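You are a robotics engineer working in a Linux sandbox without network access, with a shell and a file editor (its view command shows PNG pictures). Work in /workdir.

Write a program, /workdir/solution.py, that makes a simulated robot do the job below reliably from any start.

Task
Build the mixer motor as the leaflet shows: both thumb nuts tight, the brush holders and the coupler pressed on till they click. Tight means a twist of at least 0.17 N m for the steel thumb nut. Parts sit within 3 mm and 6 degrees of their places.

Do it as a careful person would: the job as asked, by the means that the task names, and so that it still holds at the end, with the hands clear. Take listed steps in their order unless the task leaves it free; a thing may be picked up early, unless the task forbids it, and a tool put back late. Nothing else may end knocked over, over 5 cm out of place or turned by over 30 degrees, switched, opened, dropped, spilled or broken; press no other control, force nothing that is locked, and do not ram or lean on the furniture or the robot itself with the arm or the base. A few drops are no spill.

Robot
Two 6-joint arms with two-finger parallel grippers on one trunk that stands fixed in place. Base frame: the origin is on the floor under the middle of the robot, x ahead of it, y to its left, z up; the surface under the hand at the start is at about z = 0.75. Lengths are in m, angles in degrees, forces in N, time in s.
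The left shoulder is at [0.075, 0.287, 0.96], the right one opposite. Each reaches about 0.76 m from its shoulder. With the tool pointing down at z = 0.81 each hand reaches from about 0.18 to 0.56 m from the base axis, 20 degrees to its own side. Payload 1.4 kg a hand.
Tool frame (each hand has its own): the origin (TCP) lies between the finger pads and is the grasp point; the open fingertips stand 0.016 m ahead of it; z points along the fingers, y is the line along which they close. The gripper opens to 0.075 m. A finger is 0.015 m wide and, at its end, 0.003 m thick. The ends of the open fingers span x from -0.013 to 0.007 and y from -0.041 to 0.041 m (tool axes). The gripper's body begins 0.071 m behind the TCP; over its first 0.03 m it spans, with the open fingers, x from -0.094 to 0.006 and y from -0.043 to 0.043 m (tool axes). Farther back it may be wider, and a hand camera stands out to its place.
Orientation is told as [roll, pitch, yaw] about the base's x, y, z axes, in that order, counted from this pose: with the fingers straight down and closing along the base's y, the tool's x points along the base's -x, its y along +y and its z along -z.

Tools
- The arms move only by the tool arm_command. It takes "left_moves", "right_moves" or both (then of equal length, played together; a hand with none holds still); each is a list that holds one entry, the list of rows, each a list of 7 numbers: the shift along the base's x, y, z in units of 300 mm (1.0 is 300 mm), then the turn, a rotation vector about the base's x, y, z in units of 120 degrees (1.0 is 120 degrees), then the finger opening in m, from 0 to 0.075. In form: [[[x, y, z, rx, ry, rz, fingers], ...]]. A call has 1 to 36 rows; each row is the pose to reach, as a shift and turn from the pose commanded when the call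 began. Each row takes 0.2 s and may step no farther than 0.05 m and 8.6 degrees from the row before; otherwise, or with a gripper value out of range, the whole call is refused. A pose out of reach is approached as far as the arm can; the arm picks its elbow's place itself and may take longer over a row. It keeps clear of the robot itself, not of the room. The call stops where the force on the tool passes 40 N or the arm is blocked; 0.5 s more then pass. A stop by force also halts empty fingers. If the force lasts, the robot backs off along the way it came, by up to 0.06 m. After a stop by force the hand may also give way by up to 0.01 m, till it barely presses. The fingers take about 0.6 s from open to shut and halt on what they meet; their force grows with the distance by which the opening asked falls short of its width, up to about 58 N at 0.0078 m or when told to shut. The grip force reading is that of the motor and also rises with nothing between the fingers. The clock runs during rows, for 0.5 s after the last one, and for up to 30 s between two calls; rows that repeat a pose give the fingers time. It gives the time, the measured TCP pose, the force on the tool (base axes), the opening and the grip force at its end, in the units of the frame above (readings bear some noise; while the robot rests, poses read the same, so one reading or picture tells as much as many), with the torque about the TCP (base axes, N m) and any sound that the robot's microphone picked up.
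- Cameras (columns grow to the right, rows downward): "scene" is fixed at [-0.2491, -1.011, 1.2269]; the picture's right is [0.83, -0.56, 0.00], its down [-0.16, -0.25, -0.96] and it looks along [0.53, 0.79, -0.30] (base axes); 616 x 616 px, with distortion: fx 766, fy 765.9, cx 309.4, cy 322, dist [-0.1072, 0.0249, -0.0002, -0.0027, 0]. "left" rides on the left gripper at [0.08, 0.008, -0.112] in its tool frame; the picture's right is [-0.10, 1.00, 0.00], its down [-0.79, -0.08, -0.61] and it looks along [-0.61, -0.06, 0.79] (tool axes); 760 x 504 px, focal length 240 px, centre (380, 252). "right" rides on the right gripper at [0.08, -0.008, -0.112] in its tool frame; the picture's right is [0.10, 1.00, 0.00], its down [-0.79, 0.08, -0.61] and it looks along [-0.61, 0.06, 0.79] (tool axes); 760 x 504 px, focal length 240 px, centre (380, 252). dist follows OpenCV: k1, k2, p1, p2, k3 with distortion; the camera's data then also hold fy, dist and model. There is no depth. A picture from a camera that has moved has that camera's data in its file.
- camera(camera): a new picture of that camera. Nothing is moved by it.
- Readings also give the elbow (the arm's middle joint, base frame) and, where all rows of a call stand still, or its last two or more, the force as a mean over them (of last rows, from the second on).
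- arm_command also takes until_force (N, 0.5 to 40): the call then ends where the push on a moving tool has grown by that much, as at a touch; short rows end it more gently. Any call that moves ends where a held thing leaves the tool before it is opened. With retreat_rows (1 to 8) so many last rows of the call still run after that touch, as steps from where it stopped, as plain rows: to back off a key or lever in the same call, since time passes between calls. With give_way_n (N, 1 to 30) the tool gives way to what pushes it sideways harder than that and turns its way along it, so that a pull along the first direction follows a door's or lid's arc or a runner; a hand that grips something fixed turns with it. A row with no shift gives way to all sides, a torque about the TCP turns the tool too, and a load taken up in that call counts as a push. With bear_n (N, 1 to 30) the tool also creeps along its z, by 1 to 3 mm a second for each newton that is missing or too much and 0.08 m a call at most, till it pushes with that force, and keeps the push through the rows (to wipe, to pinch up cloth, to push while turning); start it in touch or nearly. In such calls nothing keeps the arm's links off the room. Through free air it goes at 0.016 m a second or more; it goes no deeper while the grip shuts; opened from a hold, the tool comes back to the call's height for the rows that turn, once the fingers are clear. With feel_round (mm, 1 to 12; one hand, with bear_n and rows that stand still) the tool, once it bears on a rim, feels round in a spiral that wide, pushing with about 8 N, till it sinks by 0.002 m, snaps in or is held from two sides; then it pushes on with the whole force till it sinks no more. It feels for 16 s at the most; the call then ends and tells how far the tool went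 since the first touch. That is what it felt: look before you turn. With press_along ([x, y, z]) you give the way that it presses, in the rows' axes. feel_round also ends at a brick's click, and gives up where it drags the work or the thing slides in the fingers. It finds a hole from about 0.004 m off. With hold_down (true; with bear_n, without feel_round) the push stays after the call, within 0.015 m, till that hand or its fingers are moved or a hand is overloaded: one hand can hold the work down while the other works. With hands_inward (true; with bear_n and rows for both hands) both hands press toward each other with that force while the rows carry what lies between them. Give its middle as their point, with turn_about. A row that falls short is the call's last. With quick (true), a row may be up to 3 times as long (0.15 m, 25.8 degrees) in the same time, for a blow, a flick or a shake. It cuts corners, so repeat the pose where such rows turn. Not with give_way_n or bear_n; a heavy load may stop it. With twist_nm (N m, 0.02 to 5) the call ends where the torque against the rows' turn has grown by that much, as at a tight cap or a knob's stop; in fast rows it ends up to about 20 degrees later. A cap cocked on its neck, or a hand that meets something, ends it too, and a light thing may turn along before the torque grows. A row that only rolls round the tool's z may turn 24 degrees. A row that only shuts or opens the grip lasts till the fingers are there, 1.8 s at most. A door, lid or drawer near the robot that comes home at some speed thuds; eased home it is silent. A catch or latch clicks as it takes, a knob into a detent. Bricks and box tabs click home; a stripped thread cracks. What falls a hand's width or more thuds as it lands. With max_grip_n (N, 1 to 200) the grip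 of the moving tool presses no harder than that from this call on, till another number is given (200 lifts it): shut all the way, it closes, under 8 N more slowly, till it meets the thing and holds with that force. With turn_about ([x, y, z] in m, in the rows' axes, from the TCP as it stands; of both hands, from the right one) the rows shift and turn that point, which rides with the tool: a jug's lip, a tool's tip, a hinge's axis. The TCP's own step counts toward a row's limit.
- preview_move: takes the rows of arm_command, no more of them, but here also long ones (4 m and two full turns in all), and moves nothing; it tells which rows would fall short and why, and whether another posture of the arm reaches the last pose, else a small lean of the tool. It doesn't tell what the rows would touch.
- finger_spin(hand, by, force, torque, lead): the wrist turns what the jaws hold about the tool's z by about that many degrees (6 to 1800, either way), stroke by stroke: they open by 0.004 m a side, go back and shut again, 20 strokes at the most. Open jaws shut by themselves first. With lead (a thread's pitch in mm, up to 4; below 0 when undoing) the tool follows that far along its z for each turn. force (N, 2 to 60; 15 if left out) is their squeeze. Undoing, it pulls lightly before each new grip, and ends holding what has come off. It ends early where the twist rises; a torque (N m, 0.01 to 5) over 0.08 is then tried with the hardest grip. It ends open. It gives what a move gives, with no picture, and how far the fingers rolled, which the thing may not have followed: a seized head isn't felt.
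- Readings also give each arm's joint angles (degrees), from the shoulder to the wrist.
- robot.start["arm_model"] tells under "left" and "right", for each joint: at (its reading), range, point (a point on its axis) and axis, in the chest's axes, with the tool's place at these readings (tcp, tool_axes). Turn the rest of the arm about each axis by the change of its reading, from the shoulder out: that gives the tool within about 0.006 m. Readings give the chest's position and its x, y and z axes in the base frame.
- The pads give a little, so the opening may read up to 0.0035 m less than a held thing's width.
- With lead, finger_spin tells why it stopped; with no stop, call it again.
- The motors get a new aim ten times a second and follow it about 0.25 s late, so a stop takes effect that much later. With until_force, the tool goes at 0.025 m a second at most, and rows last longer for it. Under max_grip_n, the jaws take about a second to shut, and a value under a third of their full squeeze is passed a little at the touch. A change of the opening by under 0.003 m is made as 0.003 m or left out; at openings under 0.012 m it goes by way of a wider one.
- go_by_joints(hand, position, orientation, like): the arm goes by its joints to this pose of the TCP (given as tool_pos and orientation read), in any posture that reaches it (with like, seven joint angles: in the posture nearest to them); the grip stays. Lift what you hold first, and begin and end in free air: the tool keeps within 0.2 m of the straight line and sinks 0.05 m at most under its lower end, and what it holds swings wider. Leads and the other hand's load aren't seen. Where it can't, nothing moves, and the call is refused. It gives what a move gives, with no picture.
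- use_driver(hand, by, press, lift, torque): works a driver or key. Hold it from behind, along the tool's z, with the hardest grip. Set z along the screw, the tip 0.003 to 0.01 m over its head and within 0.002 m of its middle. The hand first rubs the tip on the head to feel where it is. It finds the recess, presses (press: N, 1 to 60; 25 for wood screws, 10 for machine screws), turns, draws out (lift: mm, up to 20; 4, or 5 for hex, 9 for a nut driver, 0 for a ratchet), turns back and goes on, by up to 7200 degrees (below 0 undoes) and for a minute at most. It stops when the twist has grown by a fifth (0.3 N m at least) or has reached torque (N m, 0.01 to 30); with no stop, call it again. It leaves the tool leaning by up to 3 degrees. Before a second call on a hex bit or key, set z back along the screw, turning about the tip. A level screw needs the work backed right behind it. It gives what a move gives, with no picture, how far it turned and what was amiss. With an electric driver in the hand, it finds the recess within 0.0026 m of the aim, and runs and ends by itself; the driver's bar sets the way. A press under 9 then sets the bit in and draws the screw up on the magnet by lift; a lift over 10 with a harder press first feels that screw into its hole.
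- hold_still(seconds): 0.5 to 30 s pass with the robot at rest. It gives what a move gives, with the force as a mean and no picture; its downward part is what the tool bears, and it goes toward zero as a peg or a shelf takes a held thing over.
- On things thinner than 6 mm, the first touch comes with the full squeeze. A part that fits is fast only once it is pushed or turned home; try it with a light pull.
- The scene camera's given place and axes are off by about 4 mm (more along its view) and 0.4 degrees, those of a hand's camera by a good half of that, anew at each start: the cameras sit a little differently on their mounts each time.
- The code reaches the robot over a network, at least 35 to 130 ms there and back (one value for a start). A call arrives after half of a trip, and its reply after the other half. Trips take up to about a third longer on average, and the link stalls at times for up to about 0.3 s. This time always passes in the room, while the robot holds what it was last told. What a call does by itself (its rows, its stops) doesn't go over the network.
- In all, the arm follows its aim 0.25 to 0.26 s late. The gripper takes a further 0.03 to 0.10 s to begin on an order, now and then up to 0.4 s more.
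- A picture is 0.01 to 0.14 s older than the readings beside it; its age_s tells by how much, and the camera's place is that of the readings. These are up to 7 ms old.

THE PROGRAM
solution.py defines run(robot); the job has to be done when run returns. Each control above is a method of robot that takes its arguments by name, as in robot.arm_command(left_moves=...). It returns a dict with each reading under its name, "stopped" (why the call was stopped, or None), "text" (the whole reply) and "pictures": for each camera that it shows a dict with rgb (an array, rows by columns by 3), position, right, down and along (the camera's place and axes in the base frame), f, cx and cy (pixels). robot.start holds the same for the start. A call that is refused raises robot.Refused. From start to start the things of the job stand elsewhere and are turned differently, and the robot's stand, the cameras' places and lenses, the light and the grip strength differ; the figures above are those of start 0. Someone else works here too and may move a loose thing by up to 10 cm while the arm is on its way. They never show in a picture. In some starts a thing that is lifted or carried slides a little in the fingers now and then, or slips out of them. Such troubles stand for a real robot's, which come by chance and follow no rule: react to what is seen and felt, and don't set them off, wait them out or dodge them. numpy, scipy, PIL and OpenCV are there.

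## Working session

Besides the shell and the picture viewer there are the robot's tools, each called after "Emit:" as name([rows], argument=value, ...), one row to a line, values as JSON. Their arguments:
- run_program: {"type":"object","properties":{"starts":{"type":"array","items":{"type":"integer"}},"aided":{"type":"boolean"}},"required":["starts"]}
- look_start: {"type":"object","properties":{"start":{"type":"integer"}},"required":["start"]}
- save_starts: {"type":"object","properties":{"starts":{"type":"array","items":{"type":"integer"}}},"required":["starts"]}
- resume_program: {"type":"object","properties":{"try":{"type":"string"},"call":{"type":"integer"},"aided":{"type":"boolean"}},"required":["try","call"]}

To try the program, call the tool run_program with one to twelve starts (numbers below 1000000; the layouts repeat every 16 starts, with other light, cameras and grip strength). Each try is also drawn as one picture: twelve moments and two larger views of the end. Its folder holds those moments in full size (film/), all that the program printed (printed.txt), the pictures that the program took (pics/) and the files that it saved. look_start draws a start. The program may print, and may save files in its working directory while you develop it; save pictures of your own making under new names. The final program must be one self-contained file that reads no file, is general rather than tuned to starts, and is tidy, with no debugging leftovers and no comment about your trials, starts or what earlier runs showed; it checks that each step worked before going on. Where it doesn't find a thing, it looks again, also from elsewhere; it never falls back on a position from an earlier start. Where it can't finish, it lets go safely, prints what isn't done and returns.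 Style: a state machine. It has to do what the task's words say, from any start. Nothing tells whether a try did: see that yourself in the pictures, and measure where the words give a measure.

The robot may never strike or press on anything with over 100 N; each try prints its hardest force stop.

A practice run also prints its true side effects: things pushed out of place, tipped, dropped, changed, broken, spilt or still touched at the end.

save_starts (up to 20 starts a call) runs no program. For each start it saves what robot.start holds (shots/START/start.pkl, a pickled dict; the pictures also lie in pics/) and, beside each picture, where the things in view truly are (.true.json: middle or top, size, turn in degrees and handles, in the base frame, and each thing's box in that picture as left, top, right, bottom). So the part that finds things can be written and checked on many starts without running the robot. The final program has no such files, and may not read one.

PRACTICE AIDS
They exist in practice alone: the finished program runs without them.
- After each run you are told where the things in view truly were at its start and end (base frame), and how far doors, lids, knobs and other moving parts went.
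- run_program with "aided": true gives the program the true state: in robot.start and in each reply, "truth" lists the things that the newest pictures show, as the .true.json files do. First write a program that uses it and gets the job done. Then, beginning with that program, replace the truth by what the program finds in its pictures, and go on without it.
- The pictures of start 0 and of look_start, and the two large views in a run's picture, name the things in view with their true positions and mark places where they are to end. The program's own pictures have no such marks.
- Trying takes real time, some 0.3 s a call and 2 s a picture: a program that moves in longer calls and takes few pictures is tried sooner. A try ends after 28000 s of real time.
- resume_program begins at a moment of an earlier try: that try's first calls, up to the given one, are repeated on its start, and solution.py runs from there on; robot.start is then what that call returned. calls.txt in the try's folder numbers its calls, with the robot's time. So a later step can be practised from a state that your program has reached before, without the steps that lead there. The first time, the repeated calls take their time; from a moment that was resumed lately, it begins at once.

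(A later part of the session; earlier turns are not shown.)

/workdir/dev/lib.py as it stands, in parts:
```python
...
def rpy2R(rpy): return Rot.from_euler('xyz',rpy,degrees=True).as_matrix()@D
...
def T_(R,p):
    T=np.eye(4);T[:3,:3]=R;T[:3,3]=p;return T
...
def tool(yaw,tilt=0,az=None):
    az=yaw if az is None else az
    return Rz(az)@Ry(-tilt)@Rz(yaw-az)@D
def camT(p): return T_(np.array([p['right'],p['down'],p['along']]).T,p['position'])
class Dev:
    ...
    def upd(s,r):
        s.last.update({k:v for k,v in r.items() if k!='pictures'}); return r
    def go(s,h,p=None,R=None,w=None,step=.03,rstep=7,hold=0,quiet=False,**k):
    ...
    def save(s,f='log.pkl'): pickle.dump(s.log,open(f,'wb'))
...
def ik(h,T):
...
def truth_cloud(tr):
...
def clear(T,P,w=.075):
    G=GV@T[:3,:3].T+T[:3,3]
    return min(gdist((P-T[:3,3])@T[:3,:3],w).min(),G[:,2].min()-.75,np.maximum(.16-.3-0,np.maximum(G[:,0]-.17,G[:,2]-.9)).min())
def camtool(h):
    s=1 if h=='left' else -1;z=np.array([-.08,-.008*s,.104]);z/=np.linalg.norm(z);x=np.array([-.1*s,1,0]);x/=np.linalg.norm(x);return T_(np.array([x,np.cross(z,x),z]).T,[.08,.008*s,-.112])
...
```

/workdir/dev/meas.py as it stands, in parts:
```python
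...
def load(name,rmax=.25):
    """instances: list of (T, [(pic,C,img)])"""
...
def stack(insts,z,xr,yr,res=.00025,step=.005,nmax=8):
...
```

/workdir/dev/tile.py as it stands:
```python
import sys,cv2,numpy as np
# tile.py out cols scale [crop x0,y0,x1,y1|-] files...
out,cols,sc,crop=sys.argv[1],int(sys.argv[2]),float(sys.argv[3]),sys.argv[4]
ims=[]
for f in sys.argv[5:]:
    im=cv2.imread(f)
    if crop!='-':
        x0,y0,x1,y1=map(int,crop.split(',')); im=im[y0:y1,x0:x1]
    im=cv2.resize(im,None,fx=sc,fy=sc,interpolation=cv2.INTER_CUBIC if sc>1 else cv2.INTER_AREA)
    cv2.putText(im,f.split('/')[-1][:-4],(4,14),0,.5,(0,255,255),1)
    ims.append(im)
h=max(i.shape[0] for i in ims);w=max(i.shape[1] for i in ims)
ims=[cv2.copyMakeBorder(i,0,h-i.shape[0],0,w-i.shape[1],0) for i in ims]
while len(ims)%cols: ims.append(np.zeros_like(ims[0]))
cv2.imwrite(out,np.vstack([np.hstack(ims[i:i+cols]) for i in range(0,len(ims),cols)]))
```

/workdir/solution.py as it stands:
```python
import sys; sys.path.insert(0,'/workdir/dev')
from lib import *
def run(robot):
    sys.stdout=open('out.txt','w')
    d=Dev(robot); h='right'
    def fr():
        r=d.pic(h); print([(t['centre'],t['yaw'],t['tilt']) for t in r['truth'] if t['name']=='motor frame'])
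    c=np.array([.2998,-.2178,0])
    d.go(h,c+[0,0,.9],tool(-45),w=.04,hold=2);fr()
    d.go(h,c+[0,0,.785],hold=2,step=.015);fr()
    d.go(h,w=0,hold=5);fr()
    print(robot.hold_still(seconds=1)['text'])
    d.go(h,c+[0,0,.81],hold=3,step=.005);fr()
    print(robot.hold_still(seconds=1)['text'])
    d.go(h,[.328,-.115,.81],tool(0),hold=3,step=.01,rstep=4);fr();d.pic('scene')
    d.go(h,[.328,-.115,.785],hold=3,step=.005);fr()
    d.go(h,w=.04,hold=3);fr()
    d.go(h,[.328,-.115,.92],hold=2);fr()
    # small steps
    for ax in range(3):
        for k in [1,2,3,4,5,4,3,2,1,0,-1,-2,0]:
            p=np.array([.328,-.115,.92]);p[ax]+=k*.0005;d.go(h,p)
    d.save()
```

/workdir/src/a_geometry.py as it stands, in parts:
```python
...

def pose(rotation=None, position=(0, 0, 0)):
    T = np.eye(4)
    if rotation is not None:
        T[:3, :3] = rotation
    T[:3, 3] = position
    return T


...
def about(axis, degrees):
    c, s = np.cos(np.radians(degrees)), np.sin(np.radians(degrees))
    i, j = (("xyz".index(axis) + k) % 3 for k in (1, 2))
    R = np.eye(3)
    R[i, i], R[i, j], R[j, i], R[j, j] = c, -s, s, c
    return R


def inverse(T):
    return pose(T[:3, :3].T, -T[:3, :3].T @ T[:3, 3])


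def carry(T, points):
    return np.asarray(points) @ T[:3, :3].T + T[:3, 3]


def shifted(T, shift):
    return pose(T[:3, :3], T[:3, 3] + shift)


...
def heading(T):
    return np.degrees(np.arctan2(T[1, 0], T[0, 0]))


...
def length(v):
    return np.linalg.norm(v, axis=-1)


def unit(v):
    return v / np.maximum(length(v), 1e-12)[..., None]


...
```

```bash
cd /workdir; cut -c1-210 runs/007_start15/out.txt | grep -v '^left_\|^chest'; python3 dev/tile.py /tmp/a.png 3 .8 - runs/007_start15/pics/*.png
```

```text
GO right [ 0.2998 -0.2178  0.9   ] err [-0.5  0.3  0.3] [-0.1, -0.1, -44.7] F [0.2, 0.7, 0.3] w 0.04 0.1 None 2.4 []
[([0.28, -0.198, 0.804], -135.0, 0)]
GO right [ 0.2998 -0.2178  0.785 ] err [1.5 0.2 1.7] [0.2, -0.2, -44.9] F [0.6, 0.4, 0.3] w 0.04 0.0 None 5.0 []
[([0.28, -0.198, 0.804], -135.0, 0)]
GO right [ 0.2998 -0.2178  0.785 ] err [2.5 0.8 1.1] [0.4, -0.3, -45.6] F [-0.4, -0.9, 0.1] w 0.02 60.3 None 7.0 []
[([0.281, -0.199, 0.804], -134.0, 0)]
t: 8.6
right_tool_pos: [0.3023, -0.217, 0.7861]
right_orientation: [0.4, -0.3, -45.6]
right_wrist_force: [-0.5, 0.0, 0.7]
right_mean force: [-0.32, -0.22, 0.45]
right_torque: [0.17, -0.16, -0.17]
right_width: 0.02
right_finger_force: 59.8
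right_joint angles: [10.7, 18.3, 0.0, 132.2, 28.9, 90.0, 56.2]
right_elbow: [0.1609, -0.281, 1.211]
GO right [ 0.2998 -0.2178  0.81  ] err [ -0.8  -5.4 -12.8] [-1.3, -1.4, -45.3] F [-1.1, -0.6, -9.3] w 0.0198 60.0 None 11.0 []
[([0.277, -0.203, 0.81], -132.0, 7)]
t: 12.6
right_tool_pos: [0.299, -0.2232, 0.7973]
right_orientation: [-1.3, -1.4, -45.3]
right_wrist_force: [-0.7, 0.0, -9.1]
right_mean force: [-0.07, -0.24, -9.36]
right_torque: [-0.07, -0.17, 0.0]
right_width: 0.0198
right_finger_force: 60.1
right_joint angles: [10.7, 16.1, 0.0, 131.6, 32.6, 91.9, 56.0]
right_elbow: [0.1519, -0.2831, 1.214]
GO right [ 0.328 -0.115  0.81 ] err [ 6.2  3.6 -2.8] [0.3, -0.2, -0.1] F [-1.2, -0.6, -8.7] w 0.0198 60.2 None 16.1 []
[([0.303, -0.118, 0.814], -87.0, 14)]
GO right [ 0.328 -0.115  0.785] err [ 9.   3.5 16. ] [1.4, -0.2, 0.3] F [1.6, -1.6, 0.8] w 0.0198 60.8 None 18.6 []
[([0.307, -0.119, 0.811], -87.0, 11)]
GO right [ 0.337  -0.1115  0.801 ] err [-2.7  2.4 -0.1] [1.3, 0.0, 0.5] F [-0.6, -0.4, 1.7] w 0.0398 0.2 None 20.2 []
[([0.319, -0.119, 0.804], -87.0, 0)]
GO right [ 0.328 -0.115  0.92 ] err [-7.9  1.1 -6. ] [0.6, 1.3, 0.3] F [0.0, -0.7, -0.6] w 0.0398 0.1 None 22.1 []
[([0.319, -0.119, 0.804], -87.0, 0)]
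GO right [ 0.3285 -0.115   0.92  ] err [-7.7  0.8 -4.7] [0.6, 1.2, 0.3] F [0.6, 0.4, -1.1] w 0.0398 0.0 None 22.9 []
GO right [ 0.329 -0.115  0.92 ] err [-8.2  0.8 -4.7] [0.7, 1.2, 0.3] F [-0.3, 0.2, -0.6] w 0.0398 0.0 None 23.7 []
GO right [ 0.3295 -0.115   0.92  ] err [-8.7  0.2 -4.5] [0.6, 1.3, 0.2] F [-1.1, 0.2, -0.8] w 0.0398 0.2 None 24.4 []
GO right [ 0.33  -0.115  0.92 ] err [-9.1  0.6 -4.7] [0.6, 1.2, 0.2] F [-0.7, 0.0, -0.2] w 0.0398 0.1 None 25.2 []
GO right [ 0.3305 -0.115   0.92  ] err [-8.   0.7 -4. ] [0.8, 1.0, 0.3] F [-1.2, -0.3, 0.1] w 0.0398 0.1 None 25.9 []
GO right [ 0.33  -0.115  0.92 ] err [-7.5  0.7 -4. ] [0.8, 1.0, 0.3] F [-0.8, -0.3, -0.2] w 0.0398 0.1 None 26.7 []
GO right [ 0.3295 -0.115   0.92  ] err [-7.4  0.8 -3.8] [0.7, 1.1, 0.3] F [-0.4, -0.6, 0.4] w 0.0398 0.1 None 27.5 []
GO right [ 0.329 -0.115  0.92 ] err [-6.8  1.1 -3.9] [0.8, 1.0, 0.3] F [0.4, 0.3, 0.2] w 0.0398 0.0 None 28.2 []
GO right [ 0.3285 -0.115   0.92  ] err [-6.5  1.1 -3.8] [0.8, 1.1, 0.3] F [0.2, 0.4, 0.2] w 0.0398 0.0 None 29.0 []
GO right [ 0.328 -0.115  0.92 ] err [-6.5  0.8 -4.2] [0.7, 1.1, 0.4] F [0.2, 1.3, 0.3] w 0.0398 0.1 None 29.7 []
GO right [ 0.3275 -0.115   0.92  ] err [-6.1  0.8 -4.2] [0.7, 1.1, 0.4] F [0.2, -0.1, -0.2] w 0.0398 0.0 None 30.5 []
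GO right [ 0.327 -0.115  0.92 ] err [-6.8  0.3 -4.3] [0.7, 1.2, 0.4] F [1.1, 0.2, 0.4] w 0.0398 0.1 None 31.2 []
GO right [ 0.328 -0.115  0.92 ] err [-7.7 -0.1 -4.5] [0.6, 1.3, 0.3] F [-0.6, -0.2, -0.7] w 0.0398 0.0 None 32.0 []
GO right [ 0.328  -0.1145  0.92  ] err [-8.1  0.  -4.6] [0.7, 1.2, 0.3] F [-0.2, -0.5, 0.6] w 0.0398 0.1 None 32.7 []
GO right [ 0.328 -0.114  0.92 ] err [-8.1 -0.5 -4.5] [0.7, 1.2, 0.3] F [0.3, -0.5, 0.6] w 0.0398 0.1 None 33.5 []
GO right [ 0.328  -0.1135  0.92  ] err [-8.2 -0.6 -4.5] [0.7, 1.2, 0.3] F [0.0, -1.0, -0.5] w 0.0398 0.1 None 34.2 []
GO right [ 0.328 -0.113  0.92 ] err [-8.3 -1.  -4.5] [0.7, 1.2, 0.3] F [-1.1, -0.9, -0.2] w 0.0398 0.0 None 35.0 []
GO right [ 0.328  -0.1125  0.92  ] err [-7.2 -0.5 -3.3] [0.8, 1.0, 0.3] F [1.5, 1.0, -0.7] w 0.0398 0.0 None 35.8 []
GO right [ 0.328 -0.113  0.92 ] err [-7.1  0.4 -3.5] [0.8, 1.0, 0.4] F [-0.2, -0.7, 0.2] w 0.0398 0.1 None 36.5 []
GO right [ 0.328  -0.1135  0.92  ] err [-7.1  0.6 -3.6] [0.8, 1.0, 0.3] F [0.8, -0.3, -0.3] w 0.0398 0.0 None 37.3 []
GO right [ 0.328 -0.114  0.92 ] err [-7.1  1.1 -3.7] [0.8, 1.0, 0.3] F [0.5, 0.1, 0.0] w 0.0398 0.0 None 38.0 []
GO right [ 0.328  -0.1145  0.92  ] err [-7.1  1.  -3.9] [0.8, 1.1, 0.3] F [0.4, 1.0, 0.1] w 0.0398 0.0 None 38.8 []
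GO right [ 0.328 -0.115  0.92 ] err [-7.1  1.5 -4. ] [0.8, 1.1, 0.3] F [0.4, 0.1, 0.4] w 0.0398 0.0 None 39.5 []
GO right [ 0.328  -0.1155  0.92  ] err [-7.   1.6 -3.9] [0.8, 1.1, 0.2] F [1.0, 0.9, 0.1] w 0.0398 0.1 None 40.3 []
GO right [ 0.328 -0.116  0.92 ] err [-7.1  1.2 -4.6] [0.7, 1.2, 0.2] F [-0.3, 1.0, -0.1] w 0.0398 0.0 None 41.0 []
GO right [ 0.328 -0.115  0.92 ] err [-7.7  0.7 -4.7] [0.7, 1.2, 0.3] F [1.2, -0.7, 0.1] w 0.0398 0.0 None 41.8 []
GO right [ 0.328  -0.115   0.9205] err [-7.7  0.  -4.9] [0.7, 1.3, 0.3] F [-0.4, -0.2, 0.5] w 0.0398 0.1 None 42.6 []
GO right [ 0.328 -0.115  0.921] err [-7.6  0.2 -5.5] [0.7, 1.2, 0.3] F [-0.1, -0.4, 0.7] w 0.0398 0.0 None 43.3 []
GO right [ 0.328  -0.115   0.9215] err [-7.1  0.8 -4.5] [0.7, 1.2, 0.3] F [-0.6, -0.5, -0.8] w 0.0398 0.0 None 44.1 []
GO right [ 0.328 -0.115  0.922] err [-7.1  0.8 -5. ] [0.7, 1.1, 0.3] F [-0.5, 0.4, -0.6] w 0.0398 0.0 None 44.9 []
GO right [ 0.328  -0.115   0.9225] err [-7.3  0.6 -5.3] [0.7, 1.2, 0.3] F [0.5, -0.1, -1.0] w 0.0398 0.1 None 45.6 []
GO right [ 0.328 -0.115  0.922] err [-7.2  0.6 -4.9] [0.7, 1.2, 0.3] F [-0.1, 0.9, 0.1] w 0.0398 0.1 None 46.4 []
GO right [ 0.328  -0.115   0.9215] err [-6.9  0.5 -4.5] [0.7, 1.2, 0.3] F [0.9, 0.9, 0.2] w 0.0398 0.1 None 47.1 []
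GO right [ 0.328 -0.115  0.921] err [-6.9  0.5 -4. ] [0.7, 1.2, 0.3] F [0.6, -0.1, 0.0] w 0.0398 0.1 None 47.9 []
GO right [ 0.328  -0.115   0.9205] err [-6.8  1.  -3.6] [0.8, 1.1, 0.3] F [1.0, 0.1, -0.4] w 0.0398 0.0 None 48.6 []
GO right [ 0.328 -0.115  0.92 ] err [-6.8  1.  -3.1] [0.8, 1.1, 0.3] F [0.2, -0.3, 1.1] w 0.0398 0.0 None 49.4 []
GO right [ 0.328  -0.115   0.9195] err [-8.1  1.3 -4.1] [0.7, 1.2, 0.4] F [-1.7, -0.3, -0.9] w 0.0398 0.1 None 50.1 []
GO right [ 0.328 -0.115  0.919] err [-7.4  1.1 -3.7] [0.8, 1.1, 0.4] F [1.1, 0.1, 0.2] w 0.0398 0.1 None 50.9 []
GO right [ 0.328 -0.115  0.92 ] err [-7.3  0.6 -4.6] [0.8, 1.1, 0.3] F [0.3, 0.3, -1.2] w 0.0398 0.1 None 51.6 []
```

View /tmp/a.png

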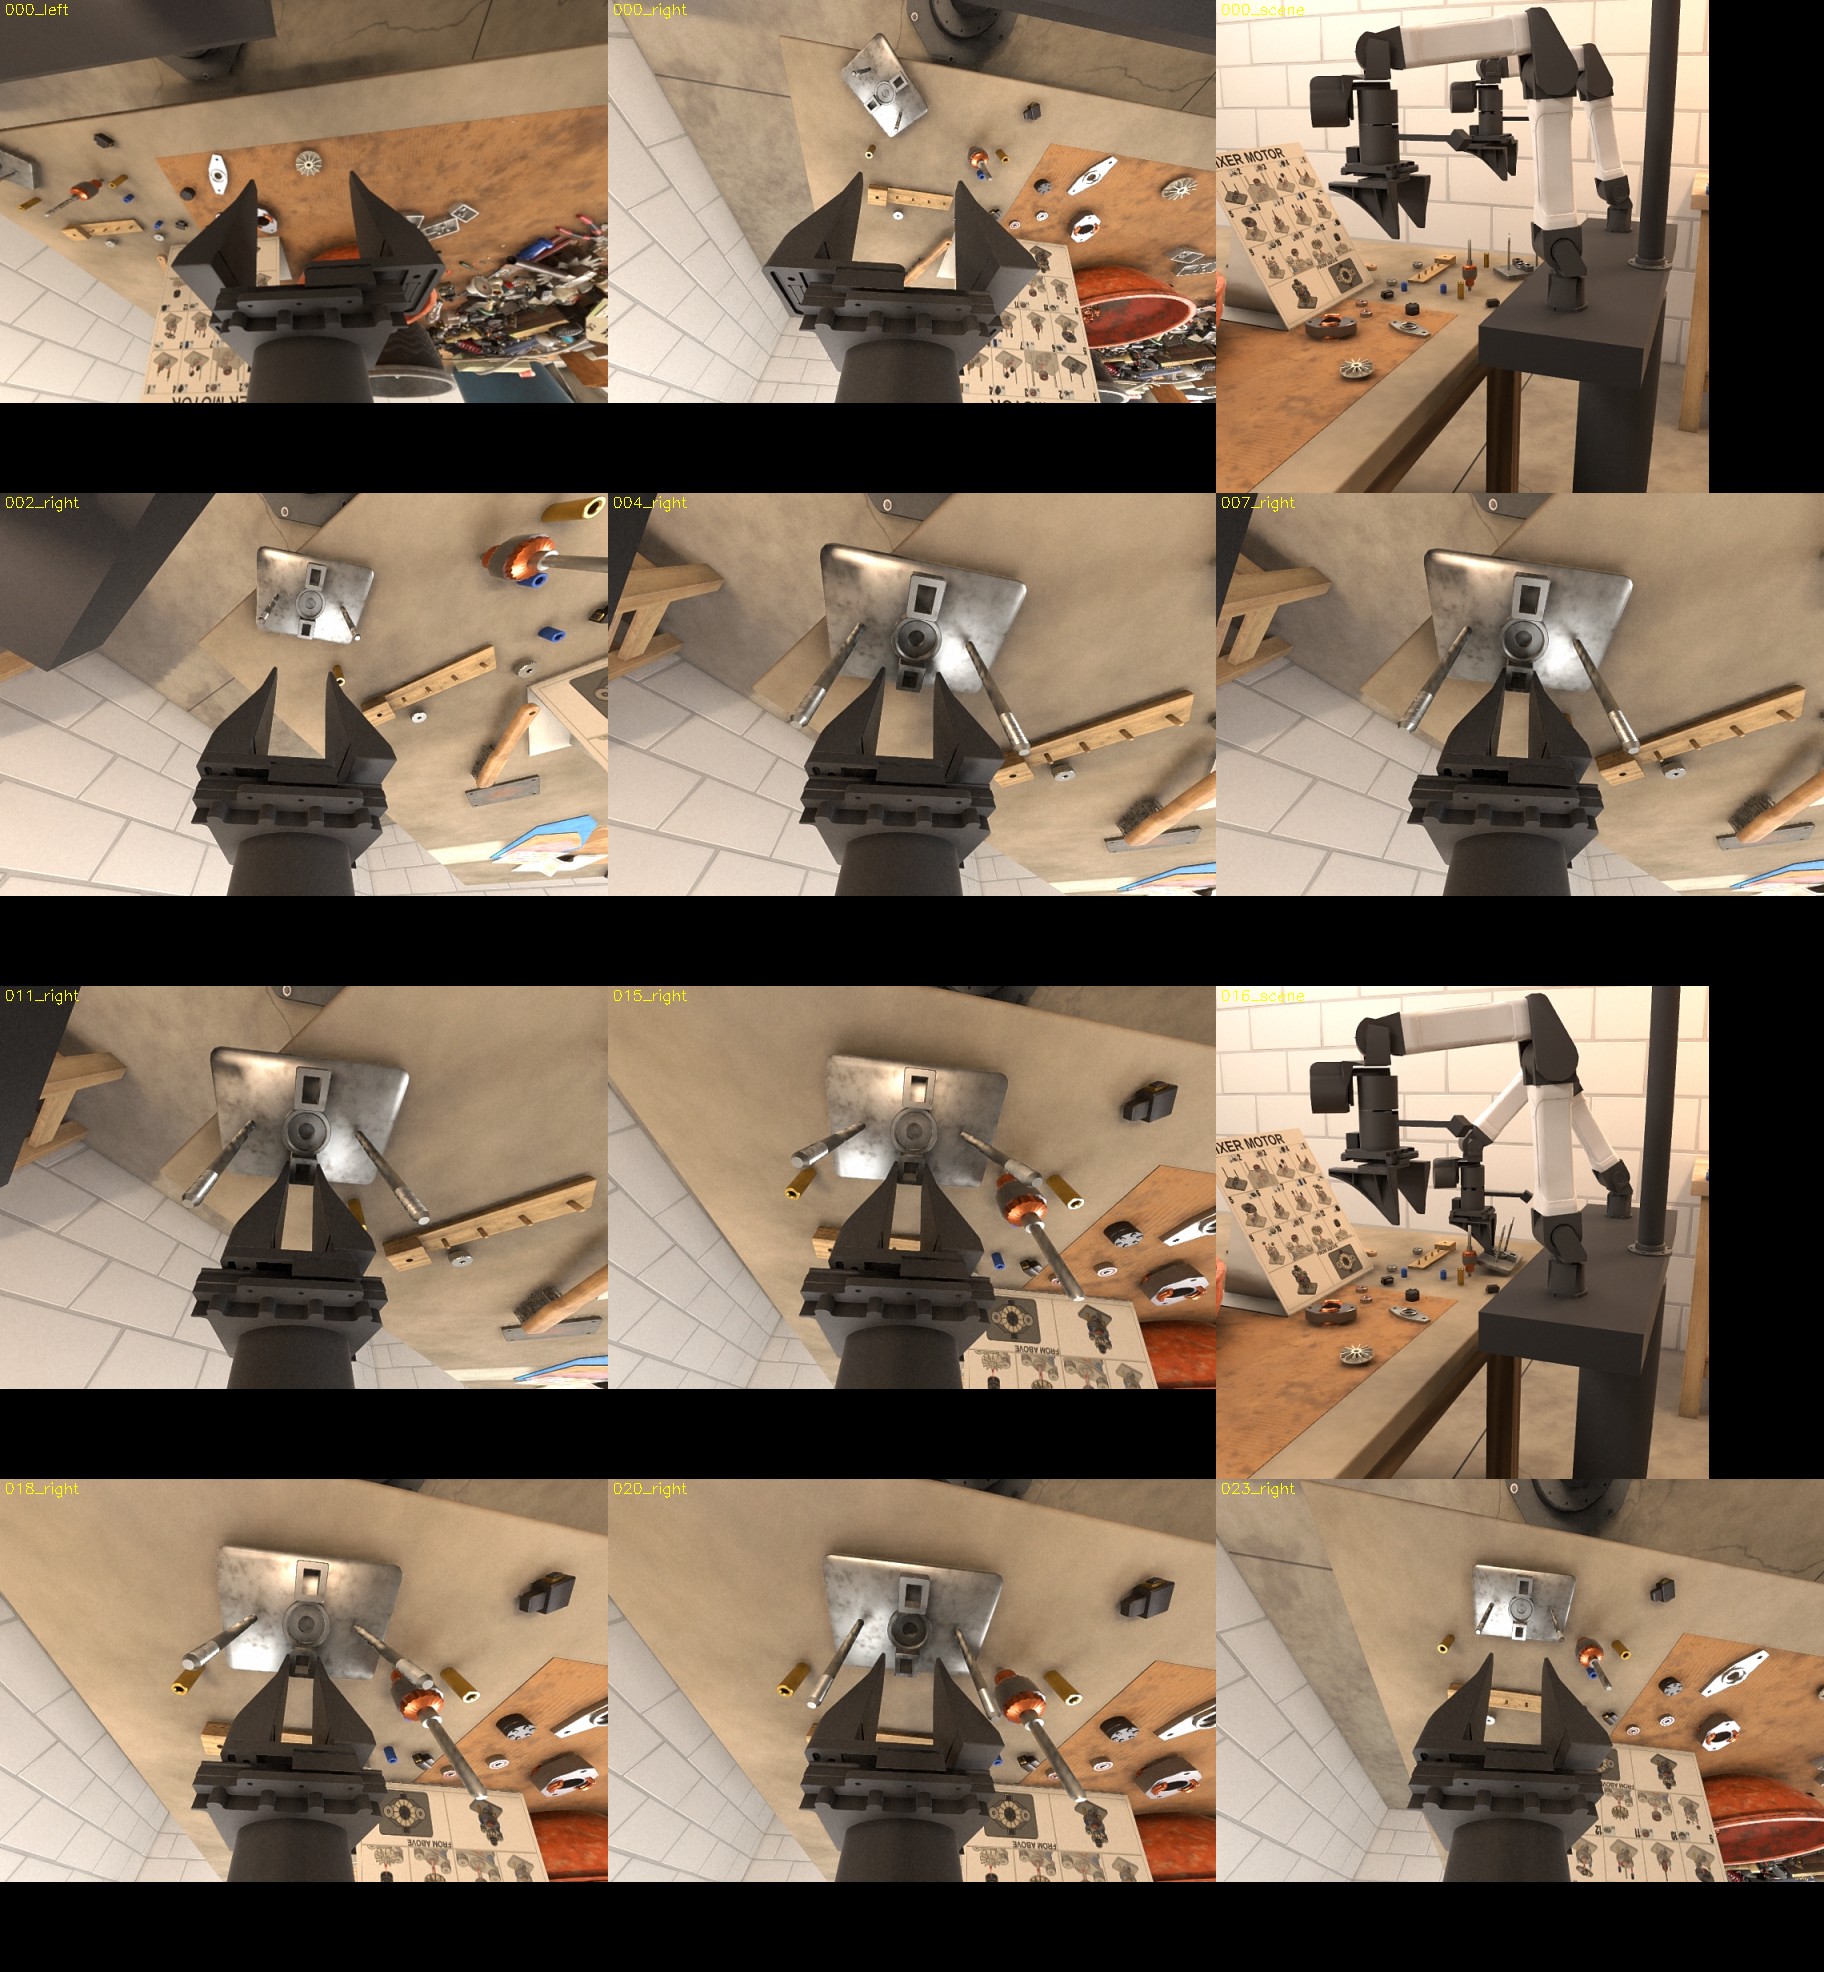

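```bash
cd /workdir
df -h /workdir | tail -1; python3 - <<'E'
import sys; sys.path.insert(0,'dev')
from lib import *
np.set_printoptions(suppress=True,precision=4,linewidth=200)
for s in range(16):
    d=pickle.load(open(f'shots/{s}/start.pkl','rb'))
    o=[]
    for h in('left','right'):
        T=T_(rpy2R(d[h+'_orientation']),d[h+'_tool_pos']);p=d['pictures'][h];M=np.linalg.inv(T)@camT(p)
        o+=[M[:3,3],Rot.from_matrix(M[:3,:3]@camtool(h)[:3,:3].T).as_rotvec(degrees=True).round(2),p['f'],'dist' in p, d[h+'_tool_pos']]
    print(s,*o,d['chest position'])
print({k:v for k,v in p.items() if k!='rgb'})
print(d['arm_model']['left'])
E
```

```text
/dev/vda        252G  3.1G   79G   4% /
0 [ 0.0804  0.0075 -0.1119] [-0.03 -0.05 -0.09] 240.1 False [0.2619, 0.0751, 1.0134] [ 0.08   -0.0073 -0.1109] [-0.01 -0.05  0.15] 240.1 False [0.3067, -0.1312, 1.0127] [0.0, -0.0001, 0.96]
1 [ 0.0802  0.0083 -0.1118] [-0.01 -0.09 -0.1 ] 240.1 False [0.2557, 0.0967, 1.014] [ 0.0794 -0.0071 -0.1106] [-0.03 -0.    0.11] 240.1 False [0.2687, -0.4531, 1.0113] [0.0001, -0.0, 0.9601]
2 [ 0.0791  0.0083 -0.1119] [-0.09 -0.1  -0.2 ] 240.1 False [0.3153, 0.2379, 1.0129] [ 0.0789 -0.0082 -0.1109] [-0.13 -0.    0.11] 240.1 False [0.2707, -0.0315, 1.0126] [0.0001, 0.0003, 0.9599]
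3 [ 0.08    0.0069 -0.1117] [ 0.07 -0.07 -0.12] 240.1 False [0.3005, 0.1397, 1.0135] [ 0.0803 -0.0076 -0.1107] [ 0.09 -0.09  0.11] 240.1 False [0.3015, -0.1431, 1.0129] [-0.0001, 0.0001, 0.9602]
4 [ 0.0788  0.0072 -0.1118] [ 0.07 -0.05 -0.09] 240.1 False [0.2764, 0.4407, 1.0129] [ 0.0798 -0.0086 -0.1108] [ 0.05 -0.09  0.16] 240.1 False [0.2459, -0.4851, 1.0122] [0.0001, 0.0001, 0.9601]
5 [ 0.0795  0.007  -0.112 ] [-0.   -0.01 -0.15] 240.1 False [0.252, 0.4753, 1.0135] [ 0.0798 -0.0078 -0.1111] [ 0.05 -0.01  0.14] 240.1 False [0.2521, -0.1027, 1.0141] [-0.0002, 0.0001, 0.96]
6 [ 0.0799  0.0083 -0.112 ] [-0.02 -0.05 -0.1 ] 240.1 False [0.3044, 0.1355, 1.0141] [ 0.0795 -0.0071 -0.1111] [ 0.   -0.02  0.14] 240.1 False [0.2952, -0.1569, 1.0142] [-0.0001, 0.0001, 0.9599]
7 [ 0.0788  0.0077 -0.1118] [-0.05 -0.04 -0.17] 240.1 False [0.2636, 0.0734, 1.0143] [ 0.0789 -0.0081 -0.111 ] [-0.06  0.01  0.15] 240.1 False [0.2841, -0.1756, 1.0139] [-0.0, 0.0001, 0.96]
8 [ 0.0795  0.009  -0.1118] [ 0.1   0.04 -0.06] 240.1 False [0.2827, 0.1737, 1.0143] [ 0.079  -0.0072 -0.111 ] [0.09 0.01 0.08] 240.1 False [0.2792, -0.436, 1.0104] [0.0002, -0.0001, 0.96]
9 [ 0.0799  0.0077 -0.1117] [ 0.02 -0.13 -0.03] 240.1 False [0.259, 0.0883, 1.0151] [ 0.0801 -0.0075 -0.1112] [ 0.03 -0.05  0.17] 240.1 False [0.2574, -0.4652, 1.0111] [-0.0001, -0.0, 0.96]
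10 [ 0.0806  0.0076 -0.1119] [ 0.   -0.01 -0.09] 240.1 False [0.2551, 0.0989, 1.014] [ 0.08   -0.0071 -0.1108] [ 0.04 -0.07  0.14] 240.1 False [0.2884, -0.1666, 1.0139] [0.0, -0.0001, 0.96]
11 [ 0.0802  0.0082 -0.1119] [-0.   -0.05 -0.1 ] 240.1 False [0.3058, 0.2996, 1.014] [ 0.0796 -0.0073 -0.111 ] [-0.09 -0.02  0.12] 240.1 False [0.2788, -0.2788, 1.0139] [0.0, -0.0, 0.9599]
12 [ 0.0798  0.0071 -0.1119] [ 0.08 -0.01 -0.11] 240.1 False [0.2522, 0.1051, 1.014] [ 0.0806 -0.008  -0.1106] [-0.01 -0.01  0.14] 240.1 False [0.2738, -0.4447, 1.0119] [0.0001, -0.0, 0.96]
13 [ 0.0804  0.0076 -0.1122] [ 0.04 -0.04 -0.24] 240.1 False [0.2797, 0.1836, 1.0127] [ 0.0802 -0.007  -0.111 ] [ 0.06 -0.07 -0.  ] 240.1 False [0.2677, -0.0563, 1.0127] [-0.0001, 0.0001, 0.9599]
14 [ 0.0793  0.0081 -0.112 ] [-0.01 -0.05 -0.11] 240.1 False [0.3118, 0.2434, 1.0141] [ 0.0788 -0.0079 -0.1114] [-0.03  0.04  0.14] 240.1 False [0.3955, -0.3001, 0.883] [-0.0001, 0.0, 0.9602]
15 [ 0.0791  0.0074 -0.1117] [-0.05 -0.04 -0.09] 240.1 False [0.264, 0.4564, 1.0127] [ 0.0792 -0.0085 -0.1106] [-0.03 -0.03  0.08] 240.1 False [0.3007, -0.1432, 1.0138] [0.0001, -0.0001, 0.9602]
{'position': array([ 0.2217, -0.1521,  1.1245]), 'right': array([-0.098 ,  0.9952,  0.004 ]), 'down': array([0.7881, 0.0751, 0.6109]), 'along': array([ 0.6077,  0.0632, -0.7917]), 'f': 240.1, 'cx': 380.0, 'cy': 252.0, 'age_s': 0.091}
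{'at': [-31.93, 4.54, 0.0, 92.45, 82.61, 90.61, -31.86], 'range': [[-148.0, 173.0], [-88.0, 118.0], [0.0, 0.0], [2.0, 175.0], [-88.0, 88.0], [2.0, 178.0], [-118.0, 118.0]], 'point': [[0.06, 0.3, -0.0409], [0.077, 0.3106, 0.0], [0.077, 0.3106, 0.0], [0.0947, 0.3216, 0.2632], [0.3073, 0.4541, 0.2929], [0.3412, 0.4753, 0.2192], [0.3077, 0.4548, 0.1836]], 'axis': [[0.0, 0.0, -1.0], [-0.5289, 0.8487, 0.0], [0.0, 0.0, 0.0], [-0.5289, 0.8487, 0.0], [-0.5289, 0.8487, 0.0], [0.8487, 0.5289, 0.0071], [-0.0004, -0.0129, 0.9999]], 'slides': [False, False, False, False, False, False, False], 'tcp': [0.2638, 0.4565, 0.0526], 'tool_axes': [[-1.0, -0.0013, -0.0004], [-0.0013, 0.9999, 0.0129], [0.0004, 0.0129, -0.9999]]}
```

```bash
cd /workdir; python3 - <<'E'
import sys; sys.path.insert(0,'dev')
from lib import *
np.set_printoptions(suppress=True,precision=2,linewidth=200)
for dn in('runs/004_start0','runs/004_start2','runs/007_start15'):
  L=[l for l in pickle.load(open(dn+'/log.pkl','rb')) if l['cam']!='scene']
  for h in('left','right'):
    A=[]
    for l in L:
        if l['cam']!=h: continue
        d=l['read'];T=T_(rpy2R(d[h+'_orientation']),d[h+'_tool_pos']);M=np.linalg.inv(T)@camT(l['pic'])
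        A.append(np.r_[M[:3,3]*1e3,Rot.from_matrix(M[:3,:3]@camtool(h)[:3,:3].T).as_rotvec(degrees=True),(ik(h,T)-d[h+'_joint angles'])])
    if A: A=np.array(A);print(dn,h,len(A),'\n',A.mean(0),'\n',A.std(0))
print(A[:,:6])
E
```

```text
runs/004_start0 left 36 
 [  80.11    7.69 -111.9    -0.01   -0.04   -0.1     0.     -0.01    0.      0.02   -0.02   -0.01    0.01] 
 [0.25 0.36 0.21 0.04 0.05 0.05 0.03 0.05 0.   0.08 0.06 0.04 0.04]
runs/004_start0 right 36 
 [  80.08   -7.44 -111.1    -0.01   -0.05    0.11    0.01    0.      0.      0.      0.01    0.      0.01] 
 [0.36 0.32 0.22 0.04 0.04 0.06 0.03 0.04 0.   0.06 0.05 0.04 0.05]
runs/004_start2 left 36 
 [  79.02    8.15 -111.84   -0.06   -0.05   -0.14    0.02   -0.01    0.      0.01    0.      0.      0.  ] 
 [0.38 0.4  0.19 0.05 0.07 0.08 0.04 0.05 0.   0.08 0.07 0.04 0.05]
runs/004_start2 right 36 
 [  78.94   -8.07 -110.82   -0.1    -0.02    0.09    0.01   -0.02    0.      0.02   -0.01    0.01    0.  ] 
 [0.52 0.31 0.21 0.05 0.08 0.07 0.03 0.05 0.   0.05 0.05 0.04 0.04]
runs/007_start15 right 8 
 [  79.17   -8.64 -110.84   -0.02   -0.01    0.09    0.02    0.      0.     -0.01    0.01    0.02    0.03] 
 [0.31 0.3  0.18 0.02 0.03 0.03 0.03 0.05 0.   0.02 0.03 0.04 0.05]
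[[  78.9    -8.26 -110.72   -0.03    0.04    0.13]
 [  78.97   -8.24 -110.51    0.03   -0.03    0.08]
 [  78.95   -8.54 -110.88   -0.04    0.01    0.07]
 [  78.74   -8.46 -110.89    0.     -0.      0.08]
 [  79.7    -9.16 -111.03   -0.04   -0.      0.06]
 [  79.38   -8.88 -110.73   -0.01   -0.06    0.1 ]
 [  79.2    -8.7  -110.83   -0.03    0.01    0.15]
 [  79.49   -8.83 -111.12   -0.02   -0.02    0.07]]
```

```bash
cd /workdir; python3 - <<'E'
s=open('src/a_geometry.py').read()
s=s.replace('''def pose(rotation=None, position=(0, 0, 0)):
    T = np.eye(4)
    if rotation is not None:
        T[:3, :3] = rotation
    T[:3, 3] = position
    return T
''','''def pose(rotation=np.eye(3), position=(0, 0, 0)):
    T = np.zeros(np.broadcast_shapes(np.shape(rotation)[:-2], np.shape(position)[:-1]) + (4, 4))
    T[..., :3, :3], T[..., :3, 3], T[..., 3, 3] = rotation, position, 1
    return T
''')
s=s.replace('''    R = np.eye(3)
    R[i, i], R[i, j], R[j, i], R[j, j] = c, -s, s, c
''','''    R = np.tile(np.eye(3), np.shape(degrees) + (1, 1))
    R[..., i, i], R[..., i, j], R[..., j, i], R[..., j, j] = c, -s, s, c
''')
s=s.replace('''    return pose(T[:3, :3].T, -T[:3, :3].T @ T[:3, 3])
''','''    return np.linalg.inv(T)
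''')
s=s.replace('''    return np.asarray(points) @ T[:3, :3].T + T[:3, 3]
''','''    return np.asarray(points) @ T[:3, :3].T + T[:3, 3]
''')
s=s.replace('''    return pose(T[:3, :3], T[:3, 3] + shift)
''','''    return pose(T[..., :3, :3], T[..., :3, 3] + shift)
''')
s=s.replace('''    return np.degrees(np.arctan2(T[1, 0], T[0, 0]))
''','''    return bearing_of(T[..., 1, 0], T[..., 0, 0])


def bearing_of(y, x):
    return np.degrees(np.arctan2(y, x))
''').replace('bearing_of','angle')
open('src/a_geometry.py','w').write(s)
E
cat > src/d_arm.py <<'E'


# ---------------------------------------------------------------- arm kinematics

SIDES = {"left": 1, "right": -1}
DOWN = np.diag([-1.0, 1.0, -1.0])       # tool axes with the fingers straight down
SHOULDER_OUT, UPPER_ARM, FOREARM, WRIST_LINK = 0.02, 0.264, 0.2523, 0.0739
WRIST_TO_TCP = np.array([0.044, 0.0, 0.1664])
WIDEST = 0.075


def arm_root(hand):
    return np.array([0.06, 0.3 * SIDES[hand], 0.96])


def tool_axes(yaw, pitch=0.0, lean=0.0):
    """Fingers down, turned by yaw; pitch lowers the hand camera, lean rolls sideways."""
    return about("z", yaw) @ about("y", -np.asarray(pitch)) @ about("x", lean) @ DOWN


def joints_for(hand, T):
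    """Swing, upper arm and forearm elevation, pitch, lean and roll in degrees; NaN out of reach."""
    R = T[..., :3, :3]
    wrist = T[..., :3, 3] - R @ WRIST_TO_TCP - arm_root(hand)
    swing = angle(wrist[..., 1], wrist[..., 0])
    R = about("z", -swing) @ R
    pitch = angle(R[..., 0, 2], -R[..., 2, 2])
    lean = np.degrees(np.arcsin(np.clip(R[..., 1, 2], -1, 1)))
    roll = angle(-R[..., 1, 0], R[..., 1, 1])
    out = length(wrist[..., :2]) - SHOULDER_OUT - WRIST_LINK * np.sin(np.radians(pitch))
    up = wrist[..., 2] + WRIST_LINK * np.cos(np.radians(pitch))
    span = np.hypot(out, up)
    with np.errstate(invalid="ignore"):
        upper = np.arctan2(up, out) + np.arccos((span ** 2 + UPPER_ARM ** 2 - FOREARM ** 2) / (2 * span * UPPER_ARM))
    fore = angle(up - UPPER_ARM * np.sin(upper), out - UPPER_ARM * np.cos(upper))
    return np.stack([swing, np.degrees(upper), fore, pitch, lean, roll], -1)


def chain(hand, q):
    """The tool pose, and the places of shoulder, elbow, forearm's end and wrist."""
    swing, upper, fore, pitch, lean, roll = np.moveaxis(q, -1, 0)
    plane = about("z", swing)
    points = [arm_root(hand) + SHOULDER_OUT * plane[..., 0]]
    for link, elevation in ((UPPER_ARM, upper), (FOREARM, fore), (WRIST_LINK, pitch - 90)):
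        points.append(points[-1] + link * (plane @ about("y", -elevation))[..., 0])
    R = tool_axes(swing, pitch, lean) @ about("z", -roll)
    return pose(R, points[-1] + R @ WRIST_TO_TCP), np.stack(points, -2)


def joint_room(hand, q):
    """Degrees left to the nearest joint limit; negative where the pose cannot be had."""
    swing, upper, fore, pitch, lean, roll = np.moveaxis(q, -1, 0)
    room = np.stack([100 - np.abs(swing), 135 - upper, (upper - fore - 8) / 2, 161 - upper + fore,
                     88 - np.abs(76.24 + fore - pitch), 88 - np.abs(lean), 118 - np.abs(roll)])
    return np.nan_to_num(room.min(0), nan=-90.0)


def camera_mount(hand):
    side = SIDES[hand]
    along, right = unit(np.array([-0.08, -0.008 * side, 0.104])), unit(np.array([-0.1 * side, 1, 0]))
    return pose(np.c_[right, np.cross(along, right), along], [0.08, 0.008 * side, -0.1115])
E
cat > dev/build.py <<'E'
import glob,sys
def source(): return ''.join(open(f).read() for f in sorted(glob.glob('/workdir/src/*.py')))
def load(ns):
    for f in sorted(glob.glob('/workdir/src/*.py')): exec(compile(open(f).read(),f,'exec'),ns)
if __name__=='__main__': open('/workdir/solution.py','w').write(source())
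E
python3 - <<'E'
import sys; sys.path.insert(0,'dev')
import lib,build,pickle; build.load(globals())
np.set_printoptions(suppress=True,precision=2,linewidth=200)
L=[l for l in pickle.load(open('runs/006_start0/log.pkl','rb')) if l['cam']!='scene']
for l in L[::14]:
    h=l['cam'];d=l['read'];T=pose(lib.rpy2R(d[h+'_orientation']),d[h+'_tool_pos']);q=joints_for(h,T);T2,P=chain(h,q)
    print(h,q,d[h+'_joint angles'],abs(T2-T).max().round(6),(P[1]-d[h+'_elbow'])*1e3,joint_room(h,q))
Ts=np.stack([T,T]);print(chain(h,joints_for(h,Ts))[0].shape)
E
```

```text
right [ 31.99  42.83 -22.92  45.2    0.77   0.57] [32.0, 47.2, 0.0, 79.4, 8.1, 89.3, -0.6] 0.0 [0.36 0.16 0.29] 28.875247914943493
right [ 44.    45.88 -23.35  23.43 -29.9  -49.92] [44.0, 44.1, 0.0, 83.0, 29.5, 119.9, 49.9] 0.0 [-0.39 -0.64 -0.69] 30.612020154236674
right [ 35.78  49.19 -22.15   7.54 -41.04 -79.16] [35.8, 40.7, 0.0, 85.2, 46.4, 131.0, 79.1] 0.0 [ 0.2   0.57 -0.09] 31.66750386513418
right [  9.85  56.38 -38.5   37.31  -4.04  -5.29] [9.8, 33.6, 0.0, 108.6, 0.4, 94.0, 5.3] 0.0 [-0.37  0.34 -0.17] 43.4375135577279
right [ 11.11  59.71 -46.19  39.63 -23.8  -26.08] [11.1, 30.3, 0.0, 119.7, -9.6, 113.8, 26.0] 0.0 [0.31 0.51 0.05] 48.94642859087871
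left [-38.27  62.52 -33.19  35.76 -15.34 -20.55] [38.3, 27.5, 0.0, 109.5, 7.3, 74.7, -20.6] 0.0 [0.44 0.35 0.31] 43.855216412949076
left [-34.77  65.2  -42.32  12.76 -25.25 -62.41] [34.8, 24.8, 0.0, 121.2, 21.2, 64.7, -62.5] 0.0 [-0.69  0.44 -0.25] 49.75723318081391
left [ 13.47  69.2  -53.21  35.59  19.61  25.24] [-13.5, 20.8, 0.0, 136.3, -12.7, 109.6, 25.3] 0.0 [-0.58  0.4  -0.2 ] 38.590663814425355
(2, 4, 4)
```

```bash
cd /workdir; cat > dev/collect.py <<'E'
import sys; sys.path.insert(0,'/workdir/dev')
import lib,build,pickle; build.load(globals())
SURVEY=[(.30,.34,0,0,0),(.45,.36,0,25,0),(.42,.44,-75,5,0),(.36,.26,0,5,25),(.43,.26,-85,0,0),(.45,.2,0,25,0),(.42,.09,-100,-5,-12),(.43,.03,-10,25,0),(.30,.08,-20,0,0),(.38,.13,55,5,-10),(.42,.30,75,0,10),(.36,.30,10,10,-25)]
def spose(h,v):
    s=SIDES[h];x,y,yaw,p,l=v;return pose(tool_axes(s*yaw,p,s*l),[x,s*y,.93])
class D2(lib.Dev):
    def jgo(s,h,T,w=None,hold=1):
        if w is not None: s.w[h]=w
        C=s.cmd[h];q0=joints_for(h,C);q1=joints_for(h,T)
        for n in range(1,200):
            P=chain(h,q0+(q1-q0)*(np.arange(n+1)/n)[:,None])[0];st=np.array([gap(a,b) for a,b in zip(P,P[1:])])
            if length(st[:,:3]).max()<.045 and np.degrees(length(st[:,3:]).max())<8: break
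        P=list(P[1:])+[P[-1]]*hold
        while P:
            C=s.cmd[h];rows=[[*map(float,gap(C,p)/([.3]*3+[np.radians(120)]*3)),s.w[h]] for p in P[:20]]
            r=s.upd(s.r.arm_command(**{h+'_moves':[rows]}));s.cmd[h]=P[:20][-1];P=P[20:]
            e=gap(s.cmd[h],s.pose(h))
            if r['stopped'] or 'reach' in r['text']: print('TROUBLE',h,r['stopped'],e.round(3),r['text'][:300]);s.cmd[h]=s.pose(h)
        print(h,(e[:3]*1e3).round(1),np.degrees(e[3:]).round(1),r[h+'_wrist_force'],r[h+'_torque'])
    def pic(s,c,tag=''):
        r=super().pic(c,tag);l=s.log[-1];cv2.imwrite(f'p{s.n}.png',l['pic'].pop('rgb')[...,::-1]);l['file']=f'p{s.n}.png';return r
def run(robot):
    sys.stdout=open('out.txt','w');cv2.setNumThreads(1)
    d=D2(robot);rng=np.random.default_rng(1)
    for h in SIDES:
        p=d.cmd[h][:3,3].copy()
        if p[2]<.95: p[2]=.96;d.go(h,p)
    park=lambda h: pose(tool_axes(SIDES[h]*30),[.24,SIDES[h]*.45,1.0])
    for h in SIDES: d.jgo(h,park(h))
    tr=d.pic('scene')['truth']
    for h in SIDES:
        for v in SURVEY: d.jgo(h,spose(h,v),w=.03);r=d.pic(h,'survey');tr=list({(t['name'],tuple(t['centre'])):t for t in tr+r['truth']}.values())
        d.jgo(h,park(h))
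    P=lib.truth_cloud(tr);xmax=max(t['centre'][0] for t in tr)-.02
    for h in SIDES:
        s=SIDES[h];n=0
        for t in sorted(tr,key=lambda t:-s*t['centre'][1]):
            c=np.array(t['centre'])
            if c[1]*s<-.02 or n>=8: continue
            for i in range(400):
                yaw=rng.uniform(-110,110);R=lib.tool(yaw,max(0,rng.uniform(-25,10+i/10)));T=pose(R,[c[0],c[1],t['foot_top_z'][1]+rng.uniform(.035,.05+i*1e-4)])
                U=T.copy();U[2,3]=max(.91,T[2,3]);U[:2,3]-=.03*unit(T[:2,3]-arm_root(h)[:2])
                if T[0,3]>xmax or T[0,3]<.27 or min(joint_room(h,joints_for(h,T)),joint_room(h,joints_for(h,U)))<4: continue
                if min(lib.clear(pose(R,T[:3,3]+(U-T)[:3,3]*f),P) for f in np.linspace(0,1,8))<.016: continue
                w=float(rng.choice([.02,.04,.06,.075]));d.jgo(h,U,w=w,hold=0);d.go(h,T[:3,3],hold=2,quiet=True);d.pic(h,('test',t['name']));d.go(h,U[:3,3],quiet=True);n+=1;break
        d.jgo(h,park(h))
    d.save()
if __name__=='__main__':
    for v in SURVEY: q=joints_for('left',spose('left',v));print(v,q.round(0),joint_room('left',q).round(0))
E
python3 dev/collect.py; cat > solution.py <<'E'
import sys; sys.path.insert(0,'/workdir/dev')
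from collect import run
E
```

```text
(0.3, 0.34, 0, 0, 0) [  8.  86. -12.   0.   0.  -8.] 24.0
(0.45, 0.36, 0, 25, 0) [  9.  75. -11.  25.  -4.  -9.] 39.0
(0.42, 0.44, -75, 5, 0) [ 17.  65.  -6.  -0.  -5. -92.] 17.0
(0.36, 0.26, 0, 5, 25) [-18.  71. -12.  -4.  25.  20.] 20.0
(0.43, 0.26, -85, 0, 0) [-13.  65.  -6.   0.   0. -72.] 18.0
(0.45, 0.2, 0, 25, 0) [-16.  74. -11.  24.   7.  14.] 38.0
(0.42, 0.09, -100, -5, -12) [-35.  33.  13. -13.  -1. -64.] -14.0
(0.43, 0.03, -10, 25, 0) [-38.  60.  -5.  22.  11.  26.] 28.0
(0.3, 0.08, -20, 0, 0) [-40.  68.  -8.   0.   0.  20.] 20.0
(0.38, 0.13, 55, 5, -10) [-22.  77. -11.  11.   3.  77.] 34.0
(0.42, 0.3, 75, 0, 10) [ 5. 58. -4. -9.  3. 70.] 6.0
(0.36, 0.3, 10, 10, -25) [ 13.  82. -14.   8. -26.  -4.] 34.0
```

```bash
cd /workdir; sed -i 's/(.42,.09,-100,-5,-12)/(.41,.08,-95,5,10)/; s/(.42,.30,75,0,10)/(.43,.30,75,0,-10)/' dev/collect.py; python3 dev/collect.py | sed -n '7p;11p'
```

```text
(0.41, 0.08, -95, 5, 10) [-38.  63.  -6.  11.   1. -57.] 29.0
(0.43, 0.3, 75, 0, -10) [  8.  73. -10.   9.  -4.  67.] 31.0
```

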